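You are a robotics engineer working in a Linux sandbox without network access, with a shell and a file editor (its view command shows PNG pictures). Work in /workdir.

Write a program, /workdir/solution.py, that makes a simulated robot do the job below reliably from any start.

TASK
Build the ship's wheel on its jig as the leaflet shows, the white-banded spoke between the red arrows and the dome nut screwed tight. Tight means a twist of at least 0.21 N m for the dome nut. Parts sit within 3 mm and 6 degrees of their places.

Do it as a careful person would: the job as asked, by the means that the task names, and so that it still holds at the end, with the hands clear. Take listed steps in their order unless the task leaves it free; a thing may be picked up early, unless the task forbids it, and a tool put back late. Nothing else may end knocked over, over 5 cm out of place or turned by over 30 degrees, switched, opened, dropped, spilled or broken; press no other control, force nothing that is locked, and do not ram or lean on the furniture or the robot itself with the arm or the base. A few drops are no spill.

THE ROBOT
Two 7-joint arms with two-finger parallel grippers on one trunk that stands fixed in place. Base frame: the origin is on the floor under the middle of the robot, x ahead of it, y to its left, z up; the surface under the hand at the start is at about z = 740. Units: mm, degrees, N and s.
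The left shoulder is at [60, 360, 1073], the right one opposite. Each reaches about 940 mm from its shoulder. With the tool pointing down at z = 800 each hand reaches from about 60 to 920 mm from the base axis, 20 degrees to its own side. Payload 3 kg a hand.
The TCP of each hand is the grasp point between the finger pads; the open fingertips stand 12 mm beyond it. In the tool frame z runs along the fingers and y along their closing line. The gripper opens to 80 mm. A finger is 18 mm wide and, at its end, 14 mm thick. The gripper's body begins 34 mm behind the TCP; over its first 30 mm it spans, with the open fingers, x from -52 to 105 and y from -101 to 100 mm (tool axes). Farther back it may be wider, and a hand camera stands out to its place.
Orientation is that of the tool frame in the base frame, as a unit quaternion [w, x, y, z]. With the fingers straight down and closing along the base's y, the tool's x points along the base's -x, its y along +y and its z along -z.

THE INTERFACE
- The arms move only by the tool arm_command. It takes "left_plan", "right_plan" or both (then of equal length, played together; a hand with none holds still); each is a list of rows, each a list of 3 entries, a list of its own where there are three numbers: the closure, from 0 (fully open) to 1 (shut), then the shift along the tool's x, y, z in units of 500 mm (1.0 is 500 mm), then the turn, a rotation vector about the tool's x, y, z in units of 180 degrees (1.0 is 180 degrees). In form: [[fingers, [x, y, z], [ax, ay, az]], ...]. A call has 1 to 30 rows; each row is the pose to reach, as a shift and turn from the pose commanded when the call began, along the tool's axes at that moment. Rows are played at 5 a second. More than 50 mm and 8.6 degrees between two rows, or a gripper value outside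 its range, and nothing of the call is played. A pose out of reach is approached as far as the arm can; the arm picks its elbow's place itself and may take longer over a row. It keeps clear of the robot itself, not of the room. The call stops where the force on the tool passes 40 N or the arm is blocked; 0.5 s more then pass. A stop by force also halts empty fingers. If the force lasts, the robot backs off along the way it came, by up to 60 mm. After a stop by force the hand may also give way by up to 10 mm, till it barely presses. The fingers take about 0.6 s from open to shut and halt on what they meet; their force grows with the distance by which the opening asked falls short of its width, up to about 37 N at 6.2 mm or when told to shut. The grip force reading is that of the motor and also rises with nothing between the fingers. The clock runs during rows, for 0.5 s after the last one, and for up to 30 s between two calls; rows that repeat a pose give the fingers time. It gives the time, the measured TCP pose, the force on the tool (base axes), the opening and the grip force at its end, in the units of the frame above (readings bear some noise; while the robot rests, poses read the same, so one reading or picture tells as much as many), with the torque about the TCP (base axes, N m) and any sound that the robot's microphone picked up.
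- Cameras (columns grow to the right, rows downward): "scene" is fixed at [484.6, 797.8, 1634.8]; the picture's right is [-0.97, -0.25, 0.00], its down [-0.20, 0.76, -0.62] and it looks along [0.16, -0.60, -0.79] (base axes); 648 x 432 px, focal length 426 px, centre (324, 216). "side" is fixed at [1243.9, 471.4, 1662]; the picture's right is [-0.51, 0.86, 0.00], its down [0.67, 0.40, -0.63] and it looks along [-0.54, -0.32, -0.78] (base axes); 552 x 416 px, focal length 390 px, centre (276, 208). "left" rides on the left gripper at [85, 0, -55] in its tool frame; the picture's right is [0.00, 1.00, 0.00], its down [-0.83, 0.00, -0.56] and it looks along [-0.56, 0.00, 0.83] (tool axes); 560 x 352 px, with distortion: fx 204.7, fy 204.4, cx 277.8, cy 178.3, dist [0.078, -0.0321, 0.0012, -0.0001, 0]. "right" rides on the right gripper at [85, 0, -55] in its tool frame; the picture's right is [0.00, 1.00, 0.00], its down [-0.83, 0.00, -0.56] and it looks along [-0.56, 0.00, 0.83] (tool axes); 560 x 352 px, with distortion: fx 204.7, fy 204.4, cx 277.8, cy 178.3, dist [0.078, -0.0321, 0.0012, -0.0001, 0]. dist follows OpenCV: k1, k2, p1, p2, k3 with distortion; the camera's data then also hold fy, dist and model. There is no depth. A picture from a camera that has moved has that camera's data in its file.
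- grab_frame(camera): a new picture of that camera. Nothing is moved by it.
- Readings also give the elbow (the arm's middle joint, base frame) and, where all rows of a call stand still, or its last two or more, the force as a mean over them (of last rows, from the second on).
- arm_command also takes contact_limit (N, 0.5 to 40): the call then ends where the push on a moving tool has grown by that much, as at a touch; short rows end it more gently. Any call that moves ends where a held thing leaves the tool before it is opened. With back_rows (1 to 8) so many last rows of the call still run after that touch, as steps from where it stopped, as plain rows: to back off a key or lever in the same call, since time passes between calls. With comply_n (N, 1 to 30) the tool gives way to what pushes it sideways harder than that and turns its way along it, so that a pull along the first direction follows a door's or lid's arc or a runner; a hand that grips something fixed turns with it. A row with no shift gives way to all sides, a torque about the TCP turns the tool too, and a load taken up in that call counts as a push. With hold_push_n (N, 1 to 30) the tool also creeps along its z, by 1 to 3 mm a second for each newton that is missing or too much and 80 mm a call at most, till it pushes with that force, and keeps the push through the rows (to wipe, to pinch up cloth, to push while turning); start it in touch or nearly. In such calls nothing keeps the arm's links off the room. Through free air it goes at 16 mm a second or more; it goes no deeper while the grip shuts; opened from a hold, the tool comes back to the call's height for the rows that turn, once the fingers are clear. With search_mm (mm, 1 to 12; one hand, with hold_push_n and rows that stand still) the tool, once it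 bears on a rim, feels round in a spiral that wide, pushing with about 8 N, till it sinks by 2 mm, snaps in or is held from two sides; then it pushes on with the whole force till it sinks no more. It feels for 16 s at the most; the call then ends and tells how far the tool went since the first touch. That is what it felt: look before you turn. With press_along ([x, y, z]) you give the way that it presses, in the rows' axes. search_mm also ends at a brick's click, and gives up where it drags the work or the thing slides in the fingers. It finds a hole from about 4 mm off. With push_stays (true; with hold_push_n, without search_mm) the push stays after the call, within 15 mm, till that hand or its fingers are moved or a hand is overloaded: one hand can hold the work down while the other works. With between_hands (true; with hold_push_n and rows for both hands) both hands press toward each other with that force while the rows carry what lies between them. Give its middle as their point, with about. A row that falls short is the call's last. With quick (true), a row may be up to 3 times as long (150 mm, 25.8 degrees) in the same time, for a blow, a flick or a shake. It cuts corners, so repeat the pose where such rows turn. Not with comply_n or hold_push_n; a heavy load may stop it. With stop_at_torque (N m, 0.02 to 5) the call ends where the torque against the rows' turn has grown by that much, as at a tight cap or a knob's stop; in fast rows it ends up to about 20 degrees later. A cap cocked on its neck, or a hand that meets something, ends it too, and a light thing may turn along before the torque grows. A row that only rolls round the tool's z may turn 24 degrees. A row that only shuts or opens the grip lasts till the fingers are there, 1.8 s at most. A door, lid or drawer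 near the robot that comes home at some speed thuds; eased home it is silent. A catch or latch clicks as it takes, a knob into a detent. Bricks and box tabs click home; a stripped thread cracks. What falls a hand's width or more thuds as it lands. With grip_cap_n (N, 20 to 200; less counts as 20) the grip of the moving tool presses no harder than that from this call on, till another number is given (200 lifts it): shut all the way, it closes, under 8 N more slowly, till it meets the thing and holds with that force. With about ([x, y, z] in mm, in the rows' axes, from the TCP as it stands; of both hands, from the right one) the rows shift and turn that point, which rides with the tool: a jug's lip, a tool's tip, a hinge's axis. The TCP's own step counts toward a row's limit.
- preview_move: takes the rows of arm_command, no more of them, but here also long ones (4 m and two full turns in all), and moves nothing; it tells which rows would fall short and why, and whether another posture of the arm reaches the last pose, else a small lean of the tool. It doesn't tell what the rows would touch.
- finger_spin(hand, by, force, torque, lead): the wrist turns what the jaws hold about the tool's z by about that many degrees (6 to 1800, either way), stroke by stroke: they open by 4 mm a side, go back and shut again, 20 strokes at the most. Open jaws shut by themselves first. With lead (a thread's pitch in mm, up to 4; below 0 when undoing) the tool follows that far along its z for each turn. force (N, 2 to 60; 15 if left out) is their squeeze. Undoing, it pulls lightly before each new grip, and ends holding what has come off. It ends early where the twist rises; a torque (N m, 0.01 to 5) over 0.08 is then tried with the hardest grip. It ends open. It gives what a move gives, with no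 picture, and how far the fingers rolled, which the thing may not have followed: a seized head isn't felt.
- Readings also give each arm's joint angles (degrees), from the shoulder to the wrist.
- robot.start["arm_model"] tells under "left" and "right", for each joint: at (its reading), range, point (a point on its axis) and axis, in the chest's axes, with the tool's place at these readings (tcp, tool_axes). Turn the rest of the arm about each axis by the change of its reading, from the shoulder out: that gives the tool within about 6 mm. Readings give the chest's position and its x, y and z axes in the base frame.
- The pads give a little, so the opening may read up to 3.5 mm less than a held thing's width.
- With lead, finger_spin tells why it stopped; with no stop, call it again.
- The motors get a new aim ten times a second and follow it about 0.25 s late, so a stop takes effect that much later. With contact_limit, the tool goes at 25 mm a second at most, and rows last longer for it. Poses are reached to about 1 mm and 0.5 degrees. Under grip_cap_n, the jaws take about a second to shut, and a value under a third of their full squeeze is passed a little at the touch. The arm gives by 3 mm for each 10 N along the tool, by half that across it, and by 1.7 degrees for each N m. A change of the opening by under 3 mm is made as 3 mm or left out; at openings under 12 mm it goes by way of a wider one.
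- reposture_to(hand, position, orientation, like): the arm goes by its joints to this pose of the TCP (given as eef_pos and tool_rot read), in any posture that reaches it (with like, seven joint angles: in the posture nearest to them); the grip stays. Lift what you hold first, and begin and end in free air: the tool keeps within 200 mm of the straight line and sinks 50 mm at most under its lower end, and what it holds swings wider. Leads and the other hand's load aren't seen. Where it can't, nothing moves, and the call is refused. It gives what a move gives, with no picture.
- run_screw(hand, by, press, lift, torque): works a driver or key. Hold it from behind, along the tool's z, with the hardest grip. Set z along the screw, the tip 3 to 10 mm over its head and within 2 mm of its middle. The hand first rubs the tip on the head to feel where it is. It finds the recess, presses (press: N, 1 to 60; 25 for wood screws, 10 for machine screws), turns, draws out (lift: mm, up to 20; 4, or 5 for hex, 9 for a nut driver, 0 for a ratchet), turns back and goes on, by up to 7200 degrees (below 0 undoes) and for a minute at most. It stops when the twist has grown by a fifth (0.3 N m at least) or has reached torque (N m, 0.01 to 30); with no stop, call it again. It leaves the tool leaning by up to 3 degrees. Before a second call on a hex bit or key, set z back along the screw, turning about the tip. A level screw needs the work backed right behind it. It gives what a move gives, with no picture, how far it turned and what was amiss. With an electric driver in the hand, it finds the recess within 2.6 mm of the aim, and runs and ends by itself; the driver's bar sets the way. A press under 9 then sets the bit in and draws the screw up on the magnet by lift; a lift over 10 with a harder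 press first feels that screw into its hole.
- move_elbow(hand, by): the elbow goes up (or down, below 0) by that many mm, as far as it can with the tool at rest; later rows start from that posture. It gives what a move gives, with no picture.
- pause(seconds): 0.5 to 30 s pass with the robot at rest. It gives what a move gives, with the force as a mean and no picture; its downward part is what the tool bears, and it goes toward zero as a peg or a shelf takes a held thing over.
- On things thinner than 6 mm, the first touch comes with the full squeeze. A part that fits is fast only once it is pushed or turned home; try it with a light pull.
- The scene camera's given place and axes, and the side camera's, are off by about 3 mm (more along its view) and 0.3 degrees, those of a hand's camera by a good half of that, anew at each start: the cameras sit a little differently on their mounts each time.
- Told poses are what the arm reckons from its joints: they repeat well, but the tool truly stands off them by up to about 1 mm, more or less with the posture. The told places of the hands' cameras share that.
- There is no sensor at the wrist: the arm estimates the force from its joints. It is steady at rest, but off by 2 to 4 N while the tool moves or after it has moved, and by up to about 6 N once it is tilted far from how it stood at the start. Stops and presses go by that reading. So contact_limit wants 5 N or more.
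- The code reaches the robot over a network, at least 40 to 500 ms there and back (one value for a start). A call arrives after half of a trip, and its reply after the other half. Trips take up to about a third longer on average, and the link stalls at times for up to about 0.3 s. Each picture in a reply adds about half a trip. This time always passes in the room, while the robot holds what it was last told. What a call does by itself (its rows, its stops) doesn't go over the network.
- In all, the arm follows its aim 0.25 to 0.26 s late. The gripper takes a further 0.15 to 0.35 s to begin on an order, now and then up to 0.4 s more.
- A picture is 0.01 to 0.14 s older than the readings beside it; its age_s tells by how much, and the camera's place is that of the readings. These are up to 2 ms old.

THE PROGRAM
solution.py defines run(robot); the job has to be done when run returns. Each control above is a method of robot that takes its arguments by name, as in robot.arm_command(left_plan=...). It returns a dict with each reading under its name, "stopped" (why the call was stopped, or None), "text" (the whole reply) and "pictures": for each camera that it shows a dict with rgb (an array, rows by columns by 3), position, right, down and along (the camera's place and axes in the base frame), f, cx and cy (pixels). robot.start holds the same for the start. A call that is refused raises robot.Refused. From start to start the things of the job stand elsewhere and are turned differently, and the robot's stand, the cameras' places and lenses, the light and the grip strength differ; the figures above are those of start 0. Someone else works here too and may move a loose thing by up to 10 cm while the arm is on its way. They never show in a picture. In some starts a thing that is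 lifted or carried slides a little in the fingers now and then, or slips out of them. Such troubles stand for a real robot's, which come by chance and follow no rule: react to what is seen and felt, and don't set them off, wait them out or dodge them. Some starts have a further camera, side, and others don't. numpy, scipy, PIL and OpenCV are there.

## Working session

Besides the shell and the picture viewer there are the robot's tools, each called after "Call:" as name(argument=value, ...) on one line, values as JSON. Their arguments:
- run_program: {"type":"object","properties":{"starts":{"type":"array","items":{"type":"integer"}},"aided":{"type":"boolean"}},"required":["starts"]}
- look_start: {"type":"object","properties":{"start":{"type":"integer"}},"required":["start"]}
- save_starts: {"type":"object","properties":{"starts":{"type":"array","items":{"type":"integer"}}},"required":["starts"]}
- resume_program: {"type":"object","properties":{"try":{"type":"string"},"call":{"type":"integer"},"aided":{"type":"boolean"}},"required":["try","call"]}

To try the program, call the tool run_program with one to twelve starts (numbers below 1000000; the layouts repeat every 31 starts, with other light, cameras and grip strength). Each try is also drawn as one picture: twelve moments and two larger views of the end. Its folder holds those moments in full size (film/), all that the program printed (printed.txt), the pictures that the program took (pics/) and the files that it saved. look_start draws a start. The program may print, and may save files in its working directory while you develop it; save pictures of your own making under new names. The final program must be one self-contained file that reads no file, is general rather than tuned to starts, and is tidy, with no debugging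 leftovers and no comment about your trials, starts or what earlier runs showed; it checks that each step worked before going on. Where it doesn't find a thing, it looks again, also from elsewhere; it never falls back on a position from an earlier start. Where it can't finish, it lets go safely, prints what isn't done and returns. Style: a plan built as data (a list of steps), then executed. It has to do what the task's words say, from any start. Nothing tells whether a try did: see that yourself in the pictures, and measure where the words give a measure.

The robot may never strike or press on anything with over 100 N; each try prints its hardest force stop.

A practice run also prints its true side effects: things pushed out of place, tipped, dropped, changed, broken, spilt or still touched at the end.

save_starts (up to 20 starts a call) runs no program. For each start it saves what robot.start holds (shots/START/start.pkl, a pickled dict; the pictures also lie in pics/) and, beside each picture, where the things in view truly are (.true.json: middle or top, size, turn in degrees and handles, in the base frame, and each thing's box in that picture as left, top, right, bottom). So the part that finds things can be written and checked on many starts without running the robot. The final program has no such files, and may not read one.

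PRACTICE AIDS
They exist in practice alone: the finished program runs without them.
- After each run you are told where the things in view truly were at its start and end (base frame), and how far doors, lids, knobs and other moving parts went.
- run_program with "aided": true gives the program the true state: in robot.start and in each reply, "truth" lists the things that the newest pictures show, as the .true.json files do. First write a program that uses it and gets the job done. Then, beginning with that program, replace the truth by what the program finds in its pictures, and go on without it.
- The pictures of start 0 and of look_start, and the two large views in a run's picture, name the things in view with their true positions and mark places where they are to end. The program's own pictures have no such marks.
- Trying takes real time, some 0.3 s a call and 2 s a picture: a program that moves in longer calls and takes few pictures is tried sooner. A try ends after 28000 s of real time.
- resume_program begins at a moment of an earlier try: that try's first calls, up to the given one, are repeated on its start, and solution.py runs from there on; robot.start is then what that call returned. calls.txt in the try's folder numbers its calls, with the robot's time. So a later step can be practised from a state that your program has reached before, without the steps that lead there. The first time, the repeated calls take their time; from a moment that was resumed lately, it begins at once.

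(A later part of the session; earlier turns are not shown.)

Call:
run_program(starts=[124,126,128,130,132,134,137,138,139,146,148,152])

```text
start 124: the program ran to its end; ended at 921 s after 397 calls; force stops 0; side effects: none; picture: runs/039_start124/film.png
truly, at the start (base frame, mm): wheel hub middle [791.0, -93.0, 758.0], turned 5.0 degrees; wheel spoke middle [732.0, 451.0, 751.0], turned 89.0 degrees; rim segment middle [502.0, -221.0, 750.0], turned 164.0 degrees; wheel spoke middle [593.0, 386.0, 751.0], turned -94.0 degrees; rim segment middle [623.0, -426.0, 750.0], turned 56.0 degrees; king spoke middle [642.0, 489.0, 751.0], turned 90.0 degrees; rim segment middle [563.0, -112.0, 750.0], turned -3.0 degrees; wheel spoke middle [851.0, 463.0, 751.0], turned -113.0 degrees; rim segment middle [576.0, -231.0, 750.0], turned 11.0 degrees; wheel spoke middle [488.0, 432.0, 751.0], turned -86.0 degrees; rim segment middle [503.0, -29.0, 750.0], turned -11.0 degrees; wheel spoke middle [688.0, 439.0, 751.0], turned -90.0 degrees; rim segment middle [635.0, -270.0, 750.0], turned -4.0 degrees; wheel spoke middle [775.0, 436.0, 751.0], turned -90.0 degrees; rim segment middle [676.0, -155.0, 750.0], turned -2.0 degrees; wheel spoke middle [548.0, 464.0, 751.0], turned 90.0 degrees
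truly, at the end (base frame, mm): wheel hub middle [685.0, 120.0, 770.0], turned 0.0 degrees; wheel spoke middle [685.0, 223.0, 763.0], turned 90.0 degrees; rim segment middle [577.0, 75.0, 762.0], turned -157.0 degrees; wheel spoke middle [582.0, 119.0, 763.0], turned -180.0 degrees; rim segment middle [577.0, 164.0, 762.0], turned 158.0 degrees; king spoke middle [789.0, 120.0, 763.0], turned 0.0 degrees; rim segment middle [730.0, 228.0, 762.0], turned 68.0 degrees; wheel spoke middle [612.0, 47.0, 763.0], turned -135.0 degrees; rim segment middle [640.0, 228.0, 762.0], turned 112.0 degrees; wheel spoke middle [685.0, 16.0, 763.0], turned -90.0 degrees; rim segment middle [793.0, 166.0, 762.0], turned 23.0 degrees; wheel spoke middle [612.0, 193.0, 763.0], turned 135.0 degrees; rim segment middle [729.0, 11.0, 762.0], turned -68.0 degrees; wheel spoke middle [758.0, 46.0, 763.0], turned -45.0 degrees; rim segment middle [794.0, 75.0, 762.0], turned -23.0 degrees; wheel spoke middle [758.0, 193.0, 763.0], turned 45.0 degrees

start 126: the program ran to its end; ended at 969 s after 430 calls; force stops 0; side effects: none; picture: runs/039_start126/film.png
truly, at the start (base frame, mm): wheel hub middle [757.0, -158.0, 758.0], turned 10.0 degrees; wheel spoke middle [681.0, 399.0, 751.0], turned 85.0 degrees; rim segment middle [459.0, -160.0, 750.0], turned -9.0 degrees; wheel spoke middle [543.0, 386.0, 751.0], turned -90.0 degrees; rim segment middle [441.0, -267.0, 750.0], turned -11.0 degrees; king spoke middle [587.0, 396.0, 751.0], turned 90.0 degrees; rim segment middle [529.0, -159.0, 750.0], turned 2.0 degrees; wheel spoke middle [857.0, 340.0, 751.0], turned 125.0 degrees; rim segment middle [504.0, -316.0, 750.0], turned 11.0 degrees; wheel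 spoke middle [446.0, 287.0, 751.0], turned -84.0 degrees; rim segment middle [588.0, -171.0, 750.0], turned -2.0 degrees; wheel spoke middle [634.0, 386.0, 751.0], turned -90.0 degrees; rim segment middle [589.0, -343.0, 750.0], turned 5.0 degrees; wheel spoke middle [741.0, 377.0, 751.0], turned -88.0 degrees; rim segment middle [656.0, -204.0, 750.0], turned 20.0 degrees; wheel spoke middle [498.0, 414.0, 751.0], turned 90.0 degrees
truly, at the end (base frame, mm): wheel hub middle [635.0, 70.0, 770.0], turned 1.0 degrees; wheel spoke middle [708.0, 143.0, 763.0], turned 45.0 degrees; rim segment middle [743.0, 24.0, 762.0], turned -22.0 degrees; wheel spoke middle [531.0, 69.0, 763.0], turned 180.0 degrees; rim segment middle [679.0, -39.0, 762.0], turned -68.0 degrees; king spoke middle [739.0, 70.0, 763.0], turned 0.0 degrees; rim segment middle [680.0, 178.0, 762.0], turned 67.0 degrees; wheel spoke middle [562.0, 144.0, 763.0], turned 135.0 degrees; rim segment middle [526.0, 114.0, 762.0], turned 158.0 degrees; wheel spoke middle [635.0, -33.0, 763.0], turned -90.0 degrees; rim segment middle [743.0, 115.0, 762.0], turned 23.0 degrees; wheel spoke middle [561.0, -3.0, 763.0], turned -135.0 degrees; rim segment middle [591.0, 178.0, 762.0], turned 112.0 degrees; wheel spoke middle [708.0, -4.0, 763.0], turned -45.0 degrees; rim segment middle [526.0, 25.0, 762.0], turned -157.0 degrees; wheel spoke middle [635.0, 174.0, 763.0], turned 90.0 degrees
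seat the white-banded spoke at 0 degrees: the white-banded spoke is no longer where it was

start 128: the program ran to its end; ended at 1170 s after 456 calls; force stops 0; side effects: none; picture: runs/039_start128/film.png
truly, at the start (base frame, mm): wheel hub middle [842.0, -161.0, 758.0], turned -33.0 degrees; wheel spoke middle [730.0, 414.0, 751.0], turned 90.0 degrees; rim segment middle [504.0, -161.0, 750.0], turned -166.0 degrees; wheel spoke middle [589.0, 419.0, 751.0], turned -92.0 degrees; rim segment middle [505.0, -270.0, 750.0], turned 14.0 degrees; king spoke middle [636.0, 450.0, 751.0], turned 89.0 degrees; rim segment middle [618.0, -158.0, 750.0], turned 168.0 degrees; wheel spoke middle [867.0, 337.0, 751.0], turned 74.0 degrees; rim segment middle [574.0, -322.0, 750.0], turned 177.0 degrees; wheel spoke middle [487.0, 353.0, 751.0], turned -96.0 degrees; rim segment middle [655.0, -293.0, 750.0], turned -53.0 degrees; wheel spoke middle [686.0, 370.0, 751.0], turned -90.0 degrees; rim segment middle [690.0, -417.0, 750.0], turned -142.0 degrees; wheel spoke middle [791.0, 311.0, 751.0], turned -95.0 degrees; rim segment middle [683.0, -161.0, 750.0], turned -13.0 degrees; wheel spoke middle [542.0, 413.0, 751.0], turned 89.0 degrees
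truly, at the end (base frame, mm): wheel hub middle [685.0, 70.0, 770.0], turned 0.0 degrees; wheel spoke middle [685.0, 174.0, 763.0], turned 90.0 degrees; rim segment middle [794.0, 115.0, 762.0], turned 23.0 degrees; wheel spoke middle [612.0, -4.0, 763.0], turned -135.0 degrees; rim segment middle [641.0, 178.0, 762.0], turned 113.0 degrees; king spoke middle [789.0, 70.0, 763.0], turned 0.0 degrees; rim segment middle [730.0, 177.0, 762.0], turned 67.0 degrees; wheel spoke middle [758.0, -4.0, 763.0], turned -45.0 degrees; rim segment middle [577.0, 24.0, 762.0], turned -157.0 degrees; wheel spoke middle [759.0, 143.0, 763.0], turned 45.0 degrees; rim segment middle [730.0, -38.0, 762.0], turned -68.0 degrees; wheel spoke middle [581.0, 70.0, 763.0], turned -180.0 degrees; rim segment middle [641.0, -38.0, 762.0], turned -112.0 degrees; wheel spoke middle [685.0, -34.0, 763.0], turned -90.0 degrees; rim segment middle [793.0, 25.0, 762.0], turned -24.0 degrees; wheel spoke middle [612.0, 143.0, 763.0], turned 135.0 degrees
seat the spoke at 45 degrees: the spoke is no longer where it was

start 130: the program ran to its end; ended at 911 s after 409 calls; force stops 0; side effects: none; picture: runs/039_start130/film.png
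truly, at the start (base frame, mm): wheel hub middle [745.0, -83.0, 758.0], turned -122.0 degrees; wheel spoke middle [630.0, 452.0, 751.0], turned 92.0 degrees; rim segment middle [437.0, -147.0, 750.0], turned 108.0 degrees; wheel spoke middle [492.0, 411.0, 751.0], turned -93.0 degrees; rim segment middle [407.0, -365.0, 750.0], turned -50.0 degrees; king spoke middle [539.0, 464.0, 751.0], turned 90.0 degrees; rim segment middle [725.0, -342.0, 750.0], turned -136.0 degrees; wheel spoke middle [764.0, 469.0, 751.0], turned 99.0 degrees; rim segment middle [396.0, -259.0, 750.0], turned 8.0 degrees; wheel spoke middle [392.0, 432.0, 751.0], turned -94.0 degrees; rim segment middle [583.0, -396.0, 750.0], turned -70.0 degrees; wheel spoke middle [584.0, 431.0, 751.0], turned -90.0 degrees; rim segment middle [487.0, -238.0, 750.0], turned -17.0 degrees; wheel spoke middle [686.0, 403.0, 751.0], turned -89.0 degrees; rim segment middle [608.0, -130.0, 750.0], turned 21.0 degrees; wheel spoke middle [437.0, 460.0, 751.0], turned 91.0 degrees
truly, at the end (base frame, mm): wheel hub middle [585.0, 120.0, 770.0], turned -90.0 degrees; wheel spoke middle [658.0, 193.0, 763.0], turned 45.0 degrees; rim segment middle [541.0, 228.0, 762.0], turned 112.0 degrees; wheel spoke middle [511.0, 47.0, 763.0], turned -135.0 degrees; rim segment middle [539.0, 12.0, 762.0], turned -112.0 degrees; king spoke middle [689.0, 120.0, 763.0], turned -1.0 degrees; rim segment middle [477.0, 75.0, 762.0], turned -157.0 degrees; wheel spoke middle [585.0, 223.0, 763.0], turned 90.0 degrees; rim segment middle [630.0, 227.0, 762.0], turned 68.0 degrees; wheel spoke middle [511.0, 193.0, 763.0], turned 135.0 degrees; rim segment middle [629.0, 12.0, 762.0], turned -68.0 degrees; wheel spoke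 middle [482.0, 120.0, 763.0], turned -180.0 degrees; rim segment middle [692.0, 75.0, 762.0], turned -23.0 degrees; wheel spoke middle [584.0, 17.0, 763.0], turned -90.0 degrees; rim segment middle [694.0, 165.0, 762.0], turned 23.0 degrees; wheel spoke middle [658.0, 47.0, 763.0], turned -45.0 degrees
seat the spoke at 225 degrees: the spoke is no longer where it was

start 132: the program ran to its end; ended at 1034 s after 464 calls; force stops 0; side effects: none; picture: runs/039_start132/film.png
truly, at the start (base frame, mm): wheel hub middle [729.0, -98.0, 758.0], turned 33.0 degrees; wheel spoke middle [631.0, 463.0, 751.0], turned 87.0 degrees; rim segment middle [388.0, -159.0, 750.0], turned 3.0 degrees; wheel spoke middle [491.0, 367.0, 751.0], turned -88.0 degrees; rim segment middle [407.0, -361.0, 750.0], turned -1.0 degrees; king spoke middle [539.0, 414.0, 751.0], turned 90.0 degrees; rim segment middle [463.0, -169.0, 750.0], turned 176.0 degrees; wheel spoke middle [743.0, 397.0, 751.0], turned 95.0 degrees; rim segment middle [473.0, -302.0, 750.0], turned 6.0 degrees; wheel spoke middle [383.0, 313.0, 751.0], turned 81.0 degrees; rim segment middle [529.0, -173.0, 750.0], turned 15.0 degrees; wheel spoke middle [584.0, 386.0, 751.0], turned -90.0 degrees; rim segment middle [505.0, -410.0, 750.0], turned 31.0 degrees; wheel spoke middle [681.0, 385.0, 751.0], turned -88.0 degrees; rim segment middle [624.0, -176.0, 750.0], turned 158.0 degrees; wheel spoke middle [448.0, 414.0, 751.0], turned 90.0 degrees
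truly, at the end (base frame, mm): wheel hub middle [585.0, 70.0, 770.0], turned 90.0 degrees; wheel spoke middle [658.0, -4.0, 763.0], turned -45.0 degrees; rim segment middle [693.0, 114.0, 762.0], turned 22.0 degrees; wheel spoke middle [585.0, -34.0, 763.0], turned -90.0 degrees; rim segment middle [630.0, 177.0, 762.0], turned 67.0 degrees; king spoke middle [688.0, 70.0, 763.0], turned 0.0 degrees; rim segment middle [477.0, 24.0, 762.0], turned -157.0 degrees; wheel spoke middle [512.0, 143.0, 763.0], turned 135.0 degrees; rim segment middle [693.0, 24.0, 762.0], turned -22.0 degrees; wheel spoke middle [658.0, 142.0, 763.0], turned 45.0 degrees; rim segment middle [630.0, -39.0, 762.0], turned -67.0 degrees; wheel spoke middle [482.0, 69.0, 763.0], turned -180.0 degrees; rim segment middle [477.0, 114.0, 762.0], turned 158.0 degrees; wheel spoke middle [512.0, -4.0, 763.0], turned -135.0 degrees; rim segment middle [541.0, 178.0, 762.0], turned 112.0 degrees; wheel spoke middle [585.0, 173.0, 763.0], turned 90.0 degrees

start 134: the program ran to its end; ended at 986 s after 437 calls; force stops 0; side effects: none; picture: runs/039_start134/film.png
truly, at the start (base frame, mm): wheel hub middle [667.0, -136.0, 758.0], turned -90.0 degrees; wheel spoke middle [629.0, 473.0, 751.0], turned 94.0 degrees; rim segment middle [404.0, -122.0, 750.0], turned 7.0 degrees; wheel spoke middle [491.0, 403.0, 751.0], turned -87.0 degrees; rim segment middle [399.0, -274.0, 750.0], turned -2.0 degrees; king spoke middle [537.0, 441.0, 751.0], turned 87.0 degrees; rim segment middle [475.0, -122.0, 750.0], turned 11.0 degrees; wheel spoke middle [718.0, 357.0, 751.0], turned 87.0 degrees; rim segment middle [580.0, -386.0, 750.0], turned -167.0 degrees; wheel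 spoke middle [400.0, 400.0, 751.0], turned -83.0 degrees; rim segment middle [542.0, -154.0, 750.0], turned -3.0 degrees; wheel spoke middle [584.0, 436.0, 751.0], turned -90.0 degrees; rim segment middle [631.0, -273.0, 750.0], turned -36.0 degrees; wheel spoke middle [675.0, 436.0, 751.0], turned -90.0 degrees; rim segment middle [592.0, -135.0, 750.0], turned 3.0 degrees; wheel spoke middle [448.0, 464.0, 751.0], turned 90.0 degrees
truly, at the end (base frame, mm): wheel hub middle [585.0, 120.0, 770.0], turned -90.0 degrees; wheel spoke middle [584.0, 223.0, 763.0], turned 90.0 degrees; rim segment middle [476.0, 164.0, 762.0], turned 159.0 degrees; wheel spoke middle [585.0, 16.0, 763.0], turned -90.0 degrees; rim segment middle [629.0, 12.0, 762.0], turned -68.0 degrees; king spoke middle [688.0, 120.0, 763.0], turned 0.0 degrees; rim segment middle [540.0, 228.0, 762.0], turned 112.0 degrees; wheel spoke middle [658.0, 46.0, 763.0], turned -45.0 degrees; rim segment middle [476.0, 75.0, 762.0], turned -158.0 degrees; wheel spoke middle [511.0, 47.0, 763.0], turned -135.0 degrees; rim segment middle [692.0, 165.0, 762.0], turned 23.0 degrees; wheel spoke middle [482.0, 119.0, 763.0], turned -180.0 degrees; rim segment middle [693.0, 74.0, 762.0], turned -23.0 degrees; wheel spoke middle [511.0, 193.0, 763.0], turned 135.0 degrees; rim segment middle [629.0, 228.0, 762.0], turned 68.0 degrees; wheel spoke middle [657.0, 193.0, 763.0], turned 45.0 degrees
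seat the spoke at 270 degrees: the spoke is no longer where it was

start 137: the program ran to its end; ended at 977 s after 441 calls; force stops 0; side effects: none; picture: runs/039_start137/film.png
truly, at the start (base frame, mm): wheel hub middle [631.0, -90.0, 758.0], turned -5.0 degrees; wheel spoke middle [529.0, 488.0, 751.0], turned 91.0 degrees; rim segment middle [320.0, -152.0, 750.0], turned 4.0 degrees; wheel spoke middle [387.0, 411.0, 751.0], turned -89.0 degrees; rim segment middle [414.0, -392.0, 750.0], turned 139.0 degrees; king spoke middle [436.0, 508.0, 751.0], turned 93.0 degrees; rim segment middle [384.0, -123.0, 750.0], turned -13.0 degrees; wheel spoke middle [641.0, 353.0, 751.0], turned 88.0 degrees; rim segment middle [538.0, -299.0, 750.0], turned -27.0 degrees; wheel spoke middle [284.0, 482.0, 751.0], turned -91.0 degrees; rim segment middle [574.0, -191.0, 750.0], turned 103.0 degrees; wheel spoke middle [487.0, 461.0, 751.0], turned -91.0 degrees; rim segment middle [413.0, -246.0, 750.0], turned -5.0 degrees; wheel spoke middle [589.0, 367.0, 751.0], turned -86.0 degrees; rim segment middle [482.0, -109.0, 750.0], turned -1.0 degrees; wheel spoke middle [336.0, 505.0, 751.0], turned 82.0 degrees
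truly, at the end (base frame, mm): wheel hub middle [485.0, 120.0, 770.0], turned 0.0 degrees; wheel spoke middle [558.0, 192.0, 763.0], turned 45.0 degrees; rim segment middle [529.0, 228.0, 762.0], turned 67.0 degrees; wheel spoke middle [412.0, 46.0, 763.0], turned -135.0 degrees; rim segment middle [377.0, 75.0, 762.0], turned -157.0 degrees; king spoke middle [589.0, 120.0, 763.0], turned 0.0 degrees; rim segment middle [440.0, 228.0, 762.0], turned 113.0 degrees; wheel spoke middle [484.0, 224.0, 763.0], turned 90.0 degrees; rim segment middle [593.0, 74.0, 762.0], turned -24.0 degrees; wheel spoke middle [411.0, 193.0, 763.0], turned 135.0 degrees; rim segment middle [377.0, 164.0, 762.0], turned 158.0 degrees; wheel spoke middle [382.0, 120.0, 763.0], turned -180.0 degrees; rim segment middle [529.0, 11.0, 762.0], turned -68.0 degrees; wheel spoke middle [485.0, 16.0, 763.0], turned -90.0 degrees; rim segment middle [593.0, 164.0, 762.0], turned 23.0 degrees; wheel spoke middle [558.0, 46.0, 763.0], turned -45.0 degrees
seat the spoke at 180 degrees: the fingers did not get hold of the spoke

start 138: the program ran to its end; ended at 1200 s after 492 calls; force stops 1, the hardest at 40 N; side effects: none; picture: runs/039_start138/film.png
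truly, at the start (base frame, mm): wheel hub middle [832.0, -135.0, 758.0], turned 176.0 degrees; wheel spoke middle [733.0, 392.0, 751.0], turned 88.0 degrees; rim segment middle [507.0, -235.0, 750.0], turned 23.0 degrees; wheel spoke middle [588.0, 378.0, 751.0], turned -90.0 degrees; rim segment middle [509.0, -334.0, 750.0], turned 127.0 degrees; king spoke middle [641.0, 421.0, 751.0], turned 86.0 degrees; rim segment middle [686.0, -212.0, 750.0], turned -13.0 degrees; wheel spoke middle [867.0, 375.0, 751.0], turned 57.0 degrees; rim segment middle [572.0, -417.0, 750.0], turned 79.0 degrees; wheel spoke middle [485.0, 381.0, 751.0], turned -88.0 degrees; rim segment middle [621.0, -159.0, 750.0], turned -9.0 degrees; wheel spoke middle [693.0, 387.0, 751.0], turned -90.0 degrees; rim segment middle [645.0, -313.0, 750.0], turned 3.0 degrees; wheel spoke middle [775.0, 386.0, 751.0], turned -90.0 degrees; rim segment middle [776.0, -258.0, 750.0], turned 61.0 degrees; wheel spoke middle [541.0, 350.0, 751.0], turned 96.0 degrees
truly, at the end (base frame, mm): wheel hub middle [685.0, 70.0, 770.0], turned 180.0 degrees; wheel spoke middle [685.0, 174.0, 763.0], turned 90.0 degrees; rim segment middle [793.0, 25.0, 762.0], turned -23.0 degrees; wheel spoke middle [685.0, -32.0, 763.0], turned -90.0 degrees; rim segment middle [577.0, 25.0, 762.0], turned -157.0 degrees; king spoke middle [789.0, 69.0, 763.0], turned 0.0 degrees; rim segment middle [793.0, 114.0, 762.0], turned 22.0 degrees; wheel spoke middle [758.0, -3.0, 763.0], turned -45.0 degrees; rim segment middle [577.0, 114.0, 762.0], turned 158.0 degrees; wheel spoke middle [758.0, 143.0, 763.0], turned 45.0 degrees; rim segment middle [729.0, 178.0, 762.0], turned 68.0 degrees; wheel spoke middle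 [612.0, -2.0, 763.0], turned -135.0 degrees; rim segment middle [730.0, -38.0, 762.0], turned -68.0 degrees; wheel spoke middle [582.0, 70.0, 763.0], turned -180.0 degrees; rim segment middle [641.0, 178.0, 762.0], turned 113.0 degrees; wheel spoke middle [612.0, 143.0, 763.0], turned 135.0 degrees
seat the spoke at 135 degrees: the spoke slipped out of the fingers
start the dome nut: the right arm fell short: stopped in row 12 (right hand): the force on the tool passed its limit at 40 N (the readings are from after the stop); the commanded pose is now the measured one
start the dome nut: the dome nut slipped out of the fingers

start 139: the program ran to its end; ended at 1070 s after 431 calls; force stops 0; side effects: none; picture: runs/039_start139/film.png
truly, at the start (base frame, mm): wheel hub middle [796.0, -208.0, 758.0], turned -104.0 degrees; wheel spoke middle [780.0, 364.0, 751.0], turned 90.0 degrees; rim segment middle [553.0, -166.0, 750.0], turned 2.0 degrees; wheel spoke middle [643.0, 357.0, 751.0], turned -89.0 degrees; rim segment middle [608.0, -348.0, 750.0], turned -39.0 degrees; king spoke middle [685.0, 346.0, 751.0], turned 89.0 degrees; rim segment middle [624.0, -224.0, 750.0], turned -3.0 degrees; wheel spoke middle [897.0, 320.0, 751.0], turned 104.0 degrees; rim segment middle [588.0, -451.0, 750.0], turned 63.0 degrees; wheel spoke middle [545.0, 347.0, 751.0], turned -86.0 degrees; rim segment middle [706.0, -246.0, 750.0], turned 9.0 degrees; wheel spoke middle [729.0, 310.0, 751.0], turned -93.0 degrees; rim segment middle [731.0, -444.0, 750.0], turned 105.0 degrees; wheel spoke middle [824.0, 293.0, 751.0], turned 91.0 degrees; rim segment middle [918.0, -301.0, 750.0], turned -91.0 degrees; wheel spoke middle [597.0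, 352.0, 751.0], turned 91.0 degrees
truly, at the end (base frame, mm): wheel hub middle [735.0, 20.0, 770.0], turned -90.0 degrees; wheel spoke middle [808.0, 93.0, 763.0], turned 45.0 degrees; rim segment middle [780.0, 129.0, 762.0], turned 68.0 degrees; wheel spoke middle [661.0, -53.0, 763.0], turned -135.0 degrees; rim segment middle [690.0, -87.0, 762.0], turned -112.0 degrees; king spoke middle [838.0, 20.0, 763.0], turned 0.0 degrees; rim segment middle [843.0, 65.0, 762.0], turned 23.0 degrees; wheel spoke middle [808.0, -52.0, 763.0], turned -45.0 degrees; rim segment middle [626.0, -25.0, 762.0], turned -158.0 degrees; wheel spoke middle [632.0, 20.0, 763.0], turned -180.0 degrees; rim segment middle [779.0, -87.0, 762.0], turned -68.0 degrees; wheel spoke middle [734.0, -83.0, 763.0], turned -90.0 degrees; rim segment middle [627.0, 64.0, 762.0], turned 158.0 degrees; wheel spoke middle [662.0, 93.0, 763.0], turned 135.0 degrees; rim segment middle [843.0, -24.0, 762.0], turned -23.0 degrees; wheel spoke middle [735.0, 123.0, 763.0], turned 90.0 degrees
seat the segment at 112.5 degrees: the fingers did not get hold of the segment

start 146: the program ran to its end; ended at 1405 s after 551 calls; force stops 0; side effects: none; picture: runs/039_start146/film.png
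truly, at the start (base frame, mm): wheel hub middle [912.0, -220.0, 758.0], turned -104.0 degrees; wheel spoke middle [781.0, 373.0, 751.0], turned 86.0 degrees; rim segment middle [590.0, -402.0, 750.0], turned -102.0 degrees; wheel spoke middle [638.0, 346.0, 751.0], turned -88.0 degrees; rim segment middle [779.0, -144.0, 750.0], turned -177.0 degrees; king spoke middle [687.0, 369.0, 751.0], turned 87.0 degrees; rim segment middle [514.0, -319.0, 750.0], turned 13.0 degrees; wheel spoke middle [881.0, 341.0, 751.0], turned 90.0 degrees; rim segment middle [584.0, -289.0, 750.0], turned 1.0 degrees; wheel spoke middle [550.0, 368.0, 751.0], turned -86.0 degrees; rim segment middle [586.0, -176.0, 750.0], turned -163.0 degrees; wheel spoke middle [735.0, 398.0, 751.0], turned -90.0 degrees; rim segment middle [685.0, -359.0, 750.0], turned 10.0 degrees; wheel spoke middle [836.0, 359.0, 751.0], turned -91.0 degrees; rim segment middle [673.0, -165.0, 750.0], turned -49.0 degrees; wheel spoke middle [598.0, 414.0, 751.0], turned 90.0 degrees
truly, at the end (base frame, mm): wheel hub middle [735.0, 70.0, 770.0], turned -90.0 degrees; wheel spoke middle [736.0, 173.0, 763.0], turned 90.0 degrees; rim segment middle [690.0, -38.0, 762.0], turned -112.0 degrees; wheel spoke middle [632.0, 70.0, 763.0], turned -180.0 degrees; rim segment middle [627.0, 25.0, 762.0], turned -157.0 degrees; king spoke middle [839.0, 70.0, 763.0], turned 0.0 degrees; rim segment middle [843.0, 26.0, 762.0], turned -23.0 degrees; wheel spoke middle [662.0, 143.0, 763.0], turned 135.0 degrees; rim segment middle [690.0, 177.0, 762.0], turned 113.0 degrees; wheel spoke middle [808.0, -3.0, 763.0], turned -45.0 degrees; rim segment middle [780.0, 177.0, 762.0], turned 68.0 degrees; wheel spoke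 middle [809.0, 143.0, 763.0], turned 45.0 degrees; rim segment middle [627.0, 114.0, 762.0], turned 158.0 degrees; wheel spoke middle [735.0, -34.0, 763.0], turned -90.0 degrees; rim segment middle [779.0, -38.0, 762.0], turned -67.0 degrees; wheel spoke middle [661.0, -3.0, 763.0], turned -135.0 degrees
seat the spoke at 90 degrees: the spoke slipped out of the fingers
seat the spoke at 135 degrees: the spoke is no longer where it was
seat the cap: the cap slipped out of the fingers

start 148: the program ran to its end; ended at 1015 s after 418 calls; force stops 0; side effects: none; picture: runs/039_start148/film.png
truly, at the start (base frame, mm): wheel hub middle [797.0, -178.0, 758.0], turned 122.0 degrees; wheel spoke middle [730.0, 414.0, 751.0], turned 90.0 degrees; rim segment middle [493.0, -154.0, 750.0], turned -42.0 degrees; wheel spoke middle [591.0, 390.0, 751.0], turned -89.0 degrees; rim segment middle [499.0, -265.0, 750.0], turned 2.0 degrees; king spoke middle [639.0, 414.0, 751.0], turned 90.0 degrees; rim segment middle [578.0, -176.0, 750.0], turned 3.0 degrees; wheel spoke middle [847.0, 330.0, 751.0], turned 104.0 degrees; rim segment middle [576.0, -341.0, 750.0], turned 11.0 degrees; wheel spoke middle [494.0, 391.0, 751.0], turned -80.0 degrees; rim segment middle [639.0, -153.0, 750.0], turned 6.0 degrees; wheel spoke middle [681.0, 394.0, 751.0], turned -91.0 degrees; rim segment middle [700.0, -299.0, 750.0], turned -13.0 degrees; wheel spoke middle [781.0, 330.0, 751.0], turned -93.0 degrees; rim segment middle [702.0, -150.0, 750.0], turned -5.0 degrees; wheel spoke middle [548.0, 414.0, 751.0], turned 90.0 degrees
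truly, at the end (base frame, mm): wheel hub middle [685.0, 70.0, 770.0], turned -180.0 degrees; wheel spoke middle [684.0, 173.0, 763.0], turned 90.0 degrees; rim segment middle [639.0, -38.0, 762.0], turned -113.0 degrees; wheel spoke middle [582.0, 69.0, 763.0], turned 180.0 degrees; rim segment middle [640.0, 178.0, 762.0], turned 113.0 degrees; king spoke middle [788.0, 70.0, 763.0], turned 0.0 degrees; rim segment middle [729.0, 178.0, 762.0], turned 68.0 degrees; wheel spoke middle [612.0, 143.0, 763.0], turned 135.0 degrees; rim segment middle [577.0, 114.0, 762.0], turned 158.0 degrees; wheel spoke middle [685.0, -34.0, 763.0], turned -90.0 degrees; rim segment middle [793.0, 115.0, 762.0], turned 22.0 degrees; wheel spoke middle [612.0, -3.0, 763.0], turned -135.0 degrees; rim segment middle [730.0, -39.0, 762.0], turned -68.0 degrees; wheel spoke middle [758.0, -4.0, 763.0], turned -45.0 degrees; rim segment middle [793.0, 25.0, 762.0], turned -22.0 degrees; wheel spoke middle [758.0, 143.0, 763.0], turned 45.0 degrees

start 152: the program ran to its end; ended at 946 s after 456 calls; force stops 0; side effects: none; picture: runs/039_start152/film.png
truly, at the start (base frame, mm): wheel hub middle [688.0, -155.0, 758.0], turned -90.0 degrees; wheel spoke middle [530.0, 464.0, 751.0], turned 90.0 degrees; rim segment middle [326.0, -130.0, 750.0], turned -31.0 degrees; wheel spoke middle [397.0, 450.0, 751.0], turned -91.0 degrees; rim segment middle [506.0, -386.0, 750.0], turned 138.0 degrees; king spoke middle [440.0, 453.0, 751.0], turned 90.0 degrees; rim segment middle [407.0, -375.0, 750.0], turned -123.0 degrees; wheel spoke middle [655.0, 503.0, 751.0], turned 86.0 degrees; rim segment middle [349.0, -289.0, 750.0], turned -80.0 degrees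; wheel spoke middle [305.0, 453.0, 751.0], turned -86.0 degrees; rim segment middle [395.0, -133.0, 750.0], turned -4.0 degrees; wheel spoke middle [481.0, 451.0, 751.0], turned -92.0 degrees; rim segment middle [433.0, -271.0, 750.0], turned 7.0 degrees; wheel spoke middle [596.0, 481.0, 751.0], turned -97.0 degrees; rim segment middle [584.0, -138.0, 750.0], turned -13.0 degrees; wheel spoke middle [348.0, 464.0, 751.0], turned 90.0 degrees
truly, at the end (base frame, mm): wheel hub middle [485.0, 120.0, 770.0], turned -90.0 degrees; wheel spoke middle [558.0, 46.0, 763.0], turned -45.0 degrees; rim segment middle [530.0, 228.0, 762.0], turned 68.0 degrees; wheel spoke middle [381.0, 120.0, 763.0], turned 180.0 degrees; rim segment middle [377.0, 75.0, 762.0], turned -158.0 degrees; king spoke middle [588.0, 119.0, 763.0], turned 0.0 degrees; rim segment middle [440.0, 12.0, 762.0], turned -113.0 degrees; wheel spoke middle [485.0, 223.0, 763.0], turned 90.0 degrees; rim segment middle [530.0, 11.0, 762.0], turned -67.0 degrees; wheel spoke middle [412.0, 193.0, 763.0], turned 135.0 degrees; rim segment middle [377.0, 165.0, 762.0], turned 157.0 degrees; wheel spoke middle [412.0, 47.0, 763.0], turned -135.0 degrees; rim segment middle [593.0, 75.0, 762.0], turned -22.0 degrees; wheel spoke middle [485.0, 16.0, 763.0], turned -90.0 degrees; rim segment middle [440.0, 229.0, 762.0], turned 113.0 degrees; wheel spoke middle [559.0, 193.0, 763.0], turned 45.0 degrees
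seat the spoke at 90 degrees: the spoke slipped out of the fingers
seat the cap: the cap slipped out of the fingers
```

```bash
cd /workdir; ./R 039
```

```text
== 039_start124 |nut F0.7 |check END []
== 039_start126 |s0 !white-banded spoke is no longer where it was + ?whi(597,359,751 t0 0.79) relayl32 + ?whi(578,400,751 t0 0.86) |nut F0.7 |check END []
== 039_start128 |s270 relayr1 + ?seg(700,-180,750 t0 0.92) |s45 !spoke is no longer where it was + ?spo(534,337,751 t0 0.87) B slid |s315 relayl34 + ?spo(761,358,751 t0 0.88) |g112.5 B |nut F0.8 |check END []
== 039_start130 |s225 !spoke is no longer where it was + ?spo(559,433,751 t0 0.92) |g22.5 B |nut F0.7 |check END []
== 039_start132 |g112.5 B B B B B B |g67.5 B B |g247.5 B B B |nut relayl16 + ?dom(420,-80,740 t0 0.85) F0.9 |check END []
== 039_start134 |s0 B |s270 !spoke is no longer where it was + ?spo(400,315,751 t0 0.91) |s315 relayl37 + ?spo(658,418,751 t0 0.87) |g22.5 B B |check END []
== 039_start137 |s180 !fingers did not get hold of the spoke + ?spo(389,335,751 t0 0.85) |s270 relayr2 + ?seg(519,-139,750 t0 0.92) |g112.5 B |check END []
== 039_start138 |s135 !SLIP + drop(r263,z29) ?spo(567,349,751 t0 0.91) |g112.5 B B B B |nut !right arm fell short: stopped in row 12 (righ + ?dom(597,-141,740 t0 0.84) !SLIP + drop(r90,z33) ?dom(628,-86,754 t91 0.85) relayl42 + ?dom(563,-118,740 t0 0.81) F0.2 |check END []
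== 039_start139 |s315 relayl73 + ?spo(759,339,751 t0 0.88) |g112.5 !fingers did not get hold of the segment + ?seg(668,-398,750 t0 0.86) |nut F0.9 |check END []
== 039_start146 |s90 !SLIP + drop(r255,z33) ?spo(579,343,750 t90 0.91) |s45 relayl40 + ?spo(679,379,751 t0 0.89) |s135 !spoke is no longer where it was + ?spo(745,449,751 t0 0.91) |s225 relayr4 + ?dom(580,-98,740 t0 0.91) relayl51 + ?spo(620,379,751 t0 0.91) |g22.5 relayr46 + ?seg(540,-199,750 t0 0.93) |g67.5 B |g337.5 relayr62 + ?seg(560,-319,750 t0 0.93) B |cap !SLIP + drop(r247,z18) ?cap(681,-226,740 t0 0.93) |check END []
== 039_start148 |s270 relayr2 + ?seg(721,-180,750 t0 0.88) |nut F0.3 |check END []
== 039_start152 |s90 !SLIP + drop(r300,z29) ?spo(517,457,751 t0 0.85) |s225 relayl18 + ?spo(559,398,751 t0 0.91) |cap !SLIP + drop(r445,z18) ?cap(622,-349,740 t0 0.91) |check END []
```

```bash
cd /workdir && ls && ls src && wc -l src/*.py && grep -n "start the dome nut" -A25 runs/039_start138/log.txt | cut -c1-260 | head -90
```

```text
L
R
build.py
c1.py
c2.py
c3.py
c4.py
c5.py
cal.py
cal_models.py
callat.py
d1.py
d10.py
d11.py
d12.py
d13.py
d14.py
d15.py
d2.py
d3.py
d4.py
d5.py
d6.py
d7.py
d8.py
d9.py
dev.py
devtail.py
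dims.pkl
ed.py
final.py
geo.py
h1.py
k1.py
k2.py
k3.py
lay0.pkl
lay1.pkl
lib_dev.py
log.txt
mont.py
o0.txt
o1.txt
p1.py
p2.py
p3.py
p4.py
p5.py
pics
runs
shots
solution.py
src
src_old
start0
t_drop.py
t_drop2.py
t_grip.py
t_hand.py
t_nut.py
t_plan.py
t_resume.py
t_small.py
t_survey.py
up.py
v
w1.py
w2.py
a_head.py
b_shape.py
c_parts.py
d_view.py
e_find.py
f_arm.py
g_ways.py
h_scene.py
i_job.py
   87 src/a_head.py
   94 src/b_shape.py
  224 src/c_parts.py
  176 src/d_view.py
  330 src/e_find.py
  201 src/f_arm.py
  218 src/g_ways.py
  274 src/h_scene.py
  351 src/i_job.py
 1955 total
770:STEP start the dome nut
771- way right 2 final [525.94 -62.37] lean 0 [124.  22.  24.] [68. 54.  5.]
772-   cmd right 3 {} None
773-   swing right [-0.32 -0.29 -0.6   0.23  0.02 -0.11] [ 33.  17.   0. 127.   0.  36.  24.] [ 32.  17.   0. 127.  -0.  36.  24.] None
774-   cmd right 3 {} None
775-   look 82 right t 799.3
776- inspect [-0.06 -0.56  0.29  0.    0.    0.97] 0.93
777- way right 2 final [526.25 -62.84] lean 0 [124.  22.  23.] [68. 54.  5.]
778-   cmd right 3 {} None
779-   cmd right 3 {} None
780-   cmd right 8 {'contact_limit': 10} None
781- down None [ 0.17 -0.13 -0.16  0.24 -0.09  0.05] [0.7, -2.3, 0.2] 34.4
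782-   cmd right 3 {} None
783- gap 27.7 26.0
784- path 11 [800, 800, 801, 818]
785-   cmd right 12 {} stopped in row 12 (right hand): the force on the tool passed its limit at 40 N (the readings are from after the stop); the commanded pose is now the measured one
786-TROUBLE the right arm fell short: stopped in row 12 (right hand): the force on the tool passed its limit at 40 N (the readings are from after the stop); the commanded pose is now the measured one
787:STEP start the dome nut
788-   cmd right 3 {} None
789- path 11 [831, 801, 799, 786]
790-   cmd right 12 {} None
791- brought [ 18.  33.   4. 119.  -5.  28.  -5.] 27.4
792-   cmd right 12 {'contact_limit': 6.0} stopped in row 12 (right hand): the force on the tool changed by as much as was asked; the commanded pose now lies on the row's line, as far along as the tool got
793-  lower STOP [-0.94 -0.35  2.1  -0.08 -0.08  0.22] [-1.5, -1.7, 0.4]
794-   cmd right 3 {} None
795-   cmd right 3 {} None
796-   cmd right 3 {} None
797-   cmd right 4 {} None
798-   swing right [-0.33  0.09  0.1   0.   -0.26 -0.04] [ 22.  21.   0. 120.   0.  38.  75.] [ 23.  21.  -1. 120.   0.  38.  75.] None
799-   look 83 right t 829.6
800-  sight 0.83 [-0.16 -0.64  0.94 -0.    0.01  0.17]
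801-   swing right [-0.17  0.1  -0.2   0.1   0.06 -0.07] [ 22.  21.   0. 120.   0.  38. -45.] [ 21.  21.   2. 120.  -1.  38. -44.] None
802-   look 84 right t 834.0
803-  sight 0.87 [-0.21  0.43  1.7   0.03  0.02  0.06]
804-   swing right [ 0.32  0.45 -0.1  -0.01  0.23 -0.14] [  22.   21.    0.  120.    0.   38. -165.] [  19.   21.    3.  120.   -2.   38. -164.] None
805-   look 85 right t 838.4
806-  sight 0.82 [-0.33  0.05  0.85 -0.01  0.01 -0.14]
807-   lie 0 [ 597.13 -141.97  752.82    1.09    0.73    0.7 ] 0.95219487
808-   lie 45 [ 597.42 -141.64  752.14   17.6   -34.29   53.88] 0.9467347
809-   lie 90 [ 596.45 -143.3   746.5   -18.45   -7.54 -117.85] 0.89262295
810-   lie 125 [ 596.48 -143.43  745.2    34.12   19.79 -112.4 ] 0.916069
811-   rough [([597.0, -142.0, 740.0, -0.0, 1.0, 0.0], 0.84), ([597.0, -142.0, 740.0, 0.0, 1.0, 60.0], 0.84), ([597.0, -142.0, 740.0, -0.0, 1.0, 61.0], 0.83)]
812- search dome nut [ 599.83 -140.99] [ 597.12 -141.79  740.      0.      0.     59.43] 0.84
--
833:STEP start the dome nut
834-   cmd left 3 {} None
835-DROPPED dome nut [650.91 -13.43 785.8    0.18  -0.21  77.73] jig [-34.29 -83.28  33.8 ]
836-   cmd left 3 {} None
837-   cmd left 3 {} None
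838-   cmd left 3 {} None
839-   swing left [-0.3   0.    0.2   0.   -0.23  0.  ] [-11. -37.   0. 152.   0.  65. -11.] [-10. -37.  -1. 152.  -0.  65. -10.] None
840-   swing right [ 0.38  0.51  0.4   0.09  0.21 -0.04] [30. 36.  0. 95.  0. 49. 75.] [29. 37.  2. 95. -1. 49. 76.] None
841-   look 87 right t 875.0
842-  sight 0.87 [-0.52  0.2   0.77 -0.05 -0.06  0.01]
843-   swing right [ 0.26 -0.06 -0.3  -0.18 -0.14  0.1 ] [ 30.  36.   0.  95.   0.  49. -45.] [ 29.  36.   1.  95.  -1.  49. -45.] None
844-   look 88 right t 879.5
845-  sight 0.84 [-0.4  -0.33  0.71 -0.12  0.03  0.08]
846-   swing right [ 0.02  0.28 -0.2   0.21  0.14 -0.12] [  30.   36.    0.   95.    0.   49. -165.] [  27.   36.    4.   95.   -3.   48. -164.] None
847-   look 89 right t 884.0
848-  sight 0.89 [ 0.13 -0.1  -0.1  -0.08 -0.1  -0.09]
849-   lie 0 [619.96 -96.1  753.36  -0.12  -9.1   -9.43] 0.9157173
850-   lie 45 [ 619.24  -96.98  751.89  -23.57  -17.67 -133.79] 0.91045827
851-   lie 90 [ 619.62  -96.51  752.44    6.18   -1.29 -135.24] 0.92245597
852-   lie 125 [ 619.53  -96.34  752.17  -33.84  -15.61 -132.76] 0.9221204
853-   rough [([629.0, -87.0, 754.0, 102.0, 43.0, -99.0], 0.85), ([629.0, -87.0, 754.0, 97.0, -12.0, -57.0], 0.85), ([629.0, -87.0, 754.0, 102.0, 43.0, -99.0], 0.85)]
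854- search dome nut [650.91 -13.43] [628.52 -86.56 754.38 102.24  42.9  -99.01] 0.85
855-   recheck dome nut loose [-0.01  0.   -0.    0.02  0.   -0.01] 0.85
856-   recheck spoke 180 [-1.03  0.75  0.59  0.64  0.47  0.09] 0.8
857-   recheck spoke 270 [-1.52  0.26 -0.   -0.63  0.04 -0.13] 0.85
858-   recheck spoke 225 [-1.26 -0.31 -0.17  0.66 -0.11 -0.06] 0.83
--
887:STEP start the dome nut
888-   cmd left 4 {} None
889-   swing left [ 0.6   0.    0.4  -0.11 -0.11  0.23] [-11. -37.   0. 152.   0.  65. -11.] [-10. -37.  -1. 152.  -0.  65. -11.] None
890-   swing right [ 0.19 -0.07  0.2  -0.05 -0.1  -0.04] [ 26.  18.   0. 126.   0.  36.  75.] [ 25.  18.   0. 126.  -0.  36.  75.] None
891-   look 91 right t 937.6
892-  sight 0.87 [ 0.26 -0.56  0.64 -0.03 -0.05  0.17]
893-   swing right [-0.03 -0.12  0.    0.12  0.23 -0.04] [ 26.  18.   0. 126.   0.  36. -45.] [ 23.  18.   3. 126.  -2.  36. -44.] None
894-   look 92 right t 942.0
895-  sight 0.85 [-0.17  0.55  0.8   0.06  0.07  0.09]
896-   swing right [ 0.21 -0.46 -0.1   0.    0.    0.01] [  26.   18.    0.  126.    0.   36. -165.] [  24.   18.    2.  126.   -1.   36. -164.] None
897-   look 93 right t 946.5
898-  sight 0.87 [-0.19  0.    0.58 -0.03 -0.01 -0.1 ]
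899-   lie 0 [ 563.34 -118.34  752.38   -2.88   -0.08   14.64] 0.9482463
900-   lie 45 [ 563.48 -117.69  752.07   21.72  -28.45   70.62] 0.94094104
901-   lie 90 [ 563.24 -119.73  746.9     0.51  -21.71 -106.67] 0.8908536
902-   lie 125 [ 563.15 -119.78  745.42   26.59   18.48 -101.87] 0.8981649
903-   rough [([563.0, -118.0, 740.0, 1.0, 0.0, 75.0], 0.82), ([563.0, -118.0, 740.0, 1.0, -1.0, 74.0], 0.82), ([563.0, -118.0, 740.0, 1.0, 1.0, 14.0], 0.81)]
904- search dome nut [ 559.98 -119.69] [ 563.11 -118.43  740.      0.      0.     14.22] 0.81
905-   recheck dome nut loose [-0.02 -0.02  0.2   0.34  0.31 -0.04] 0.81
```

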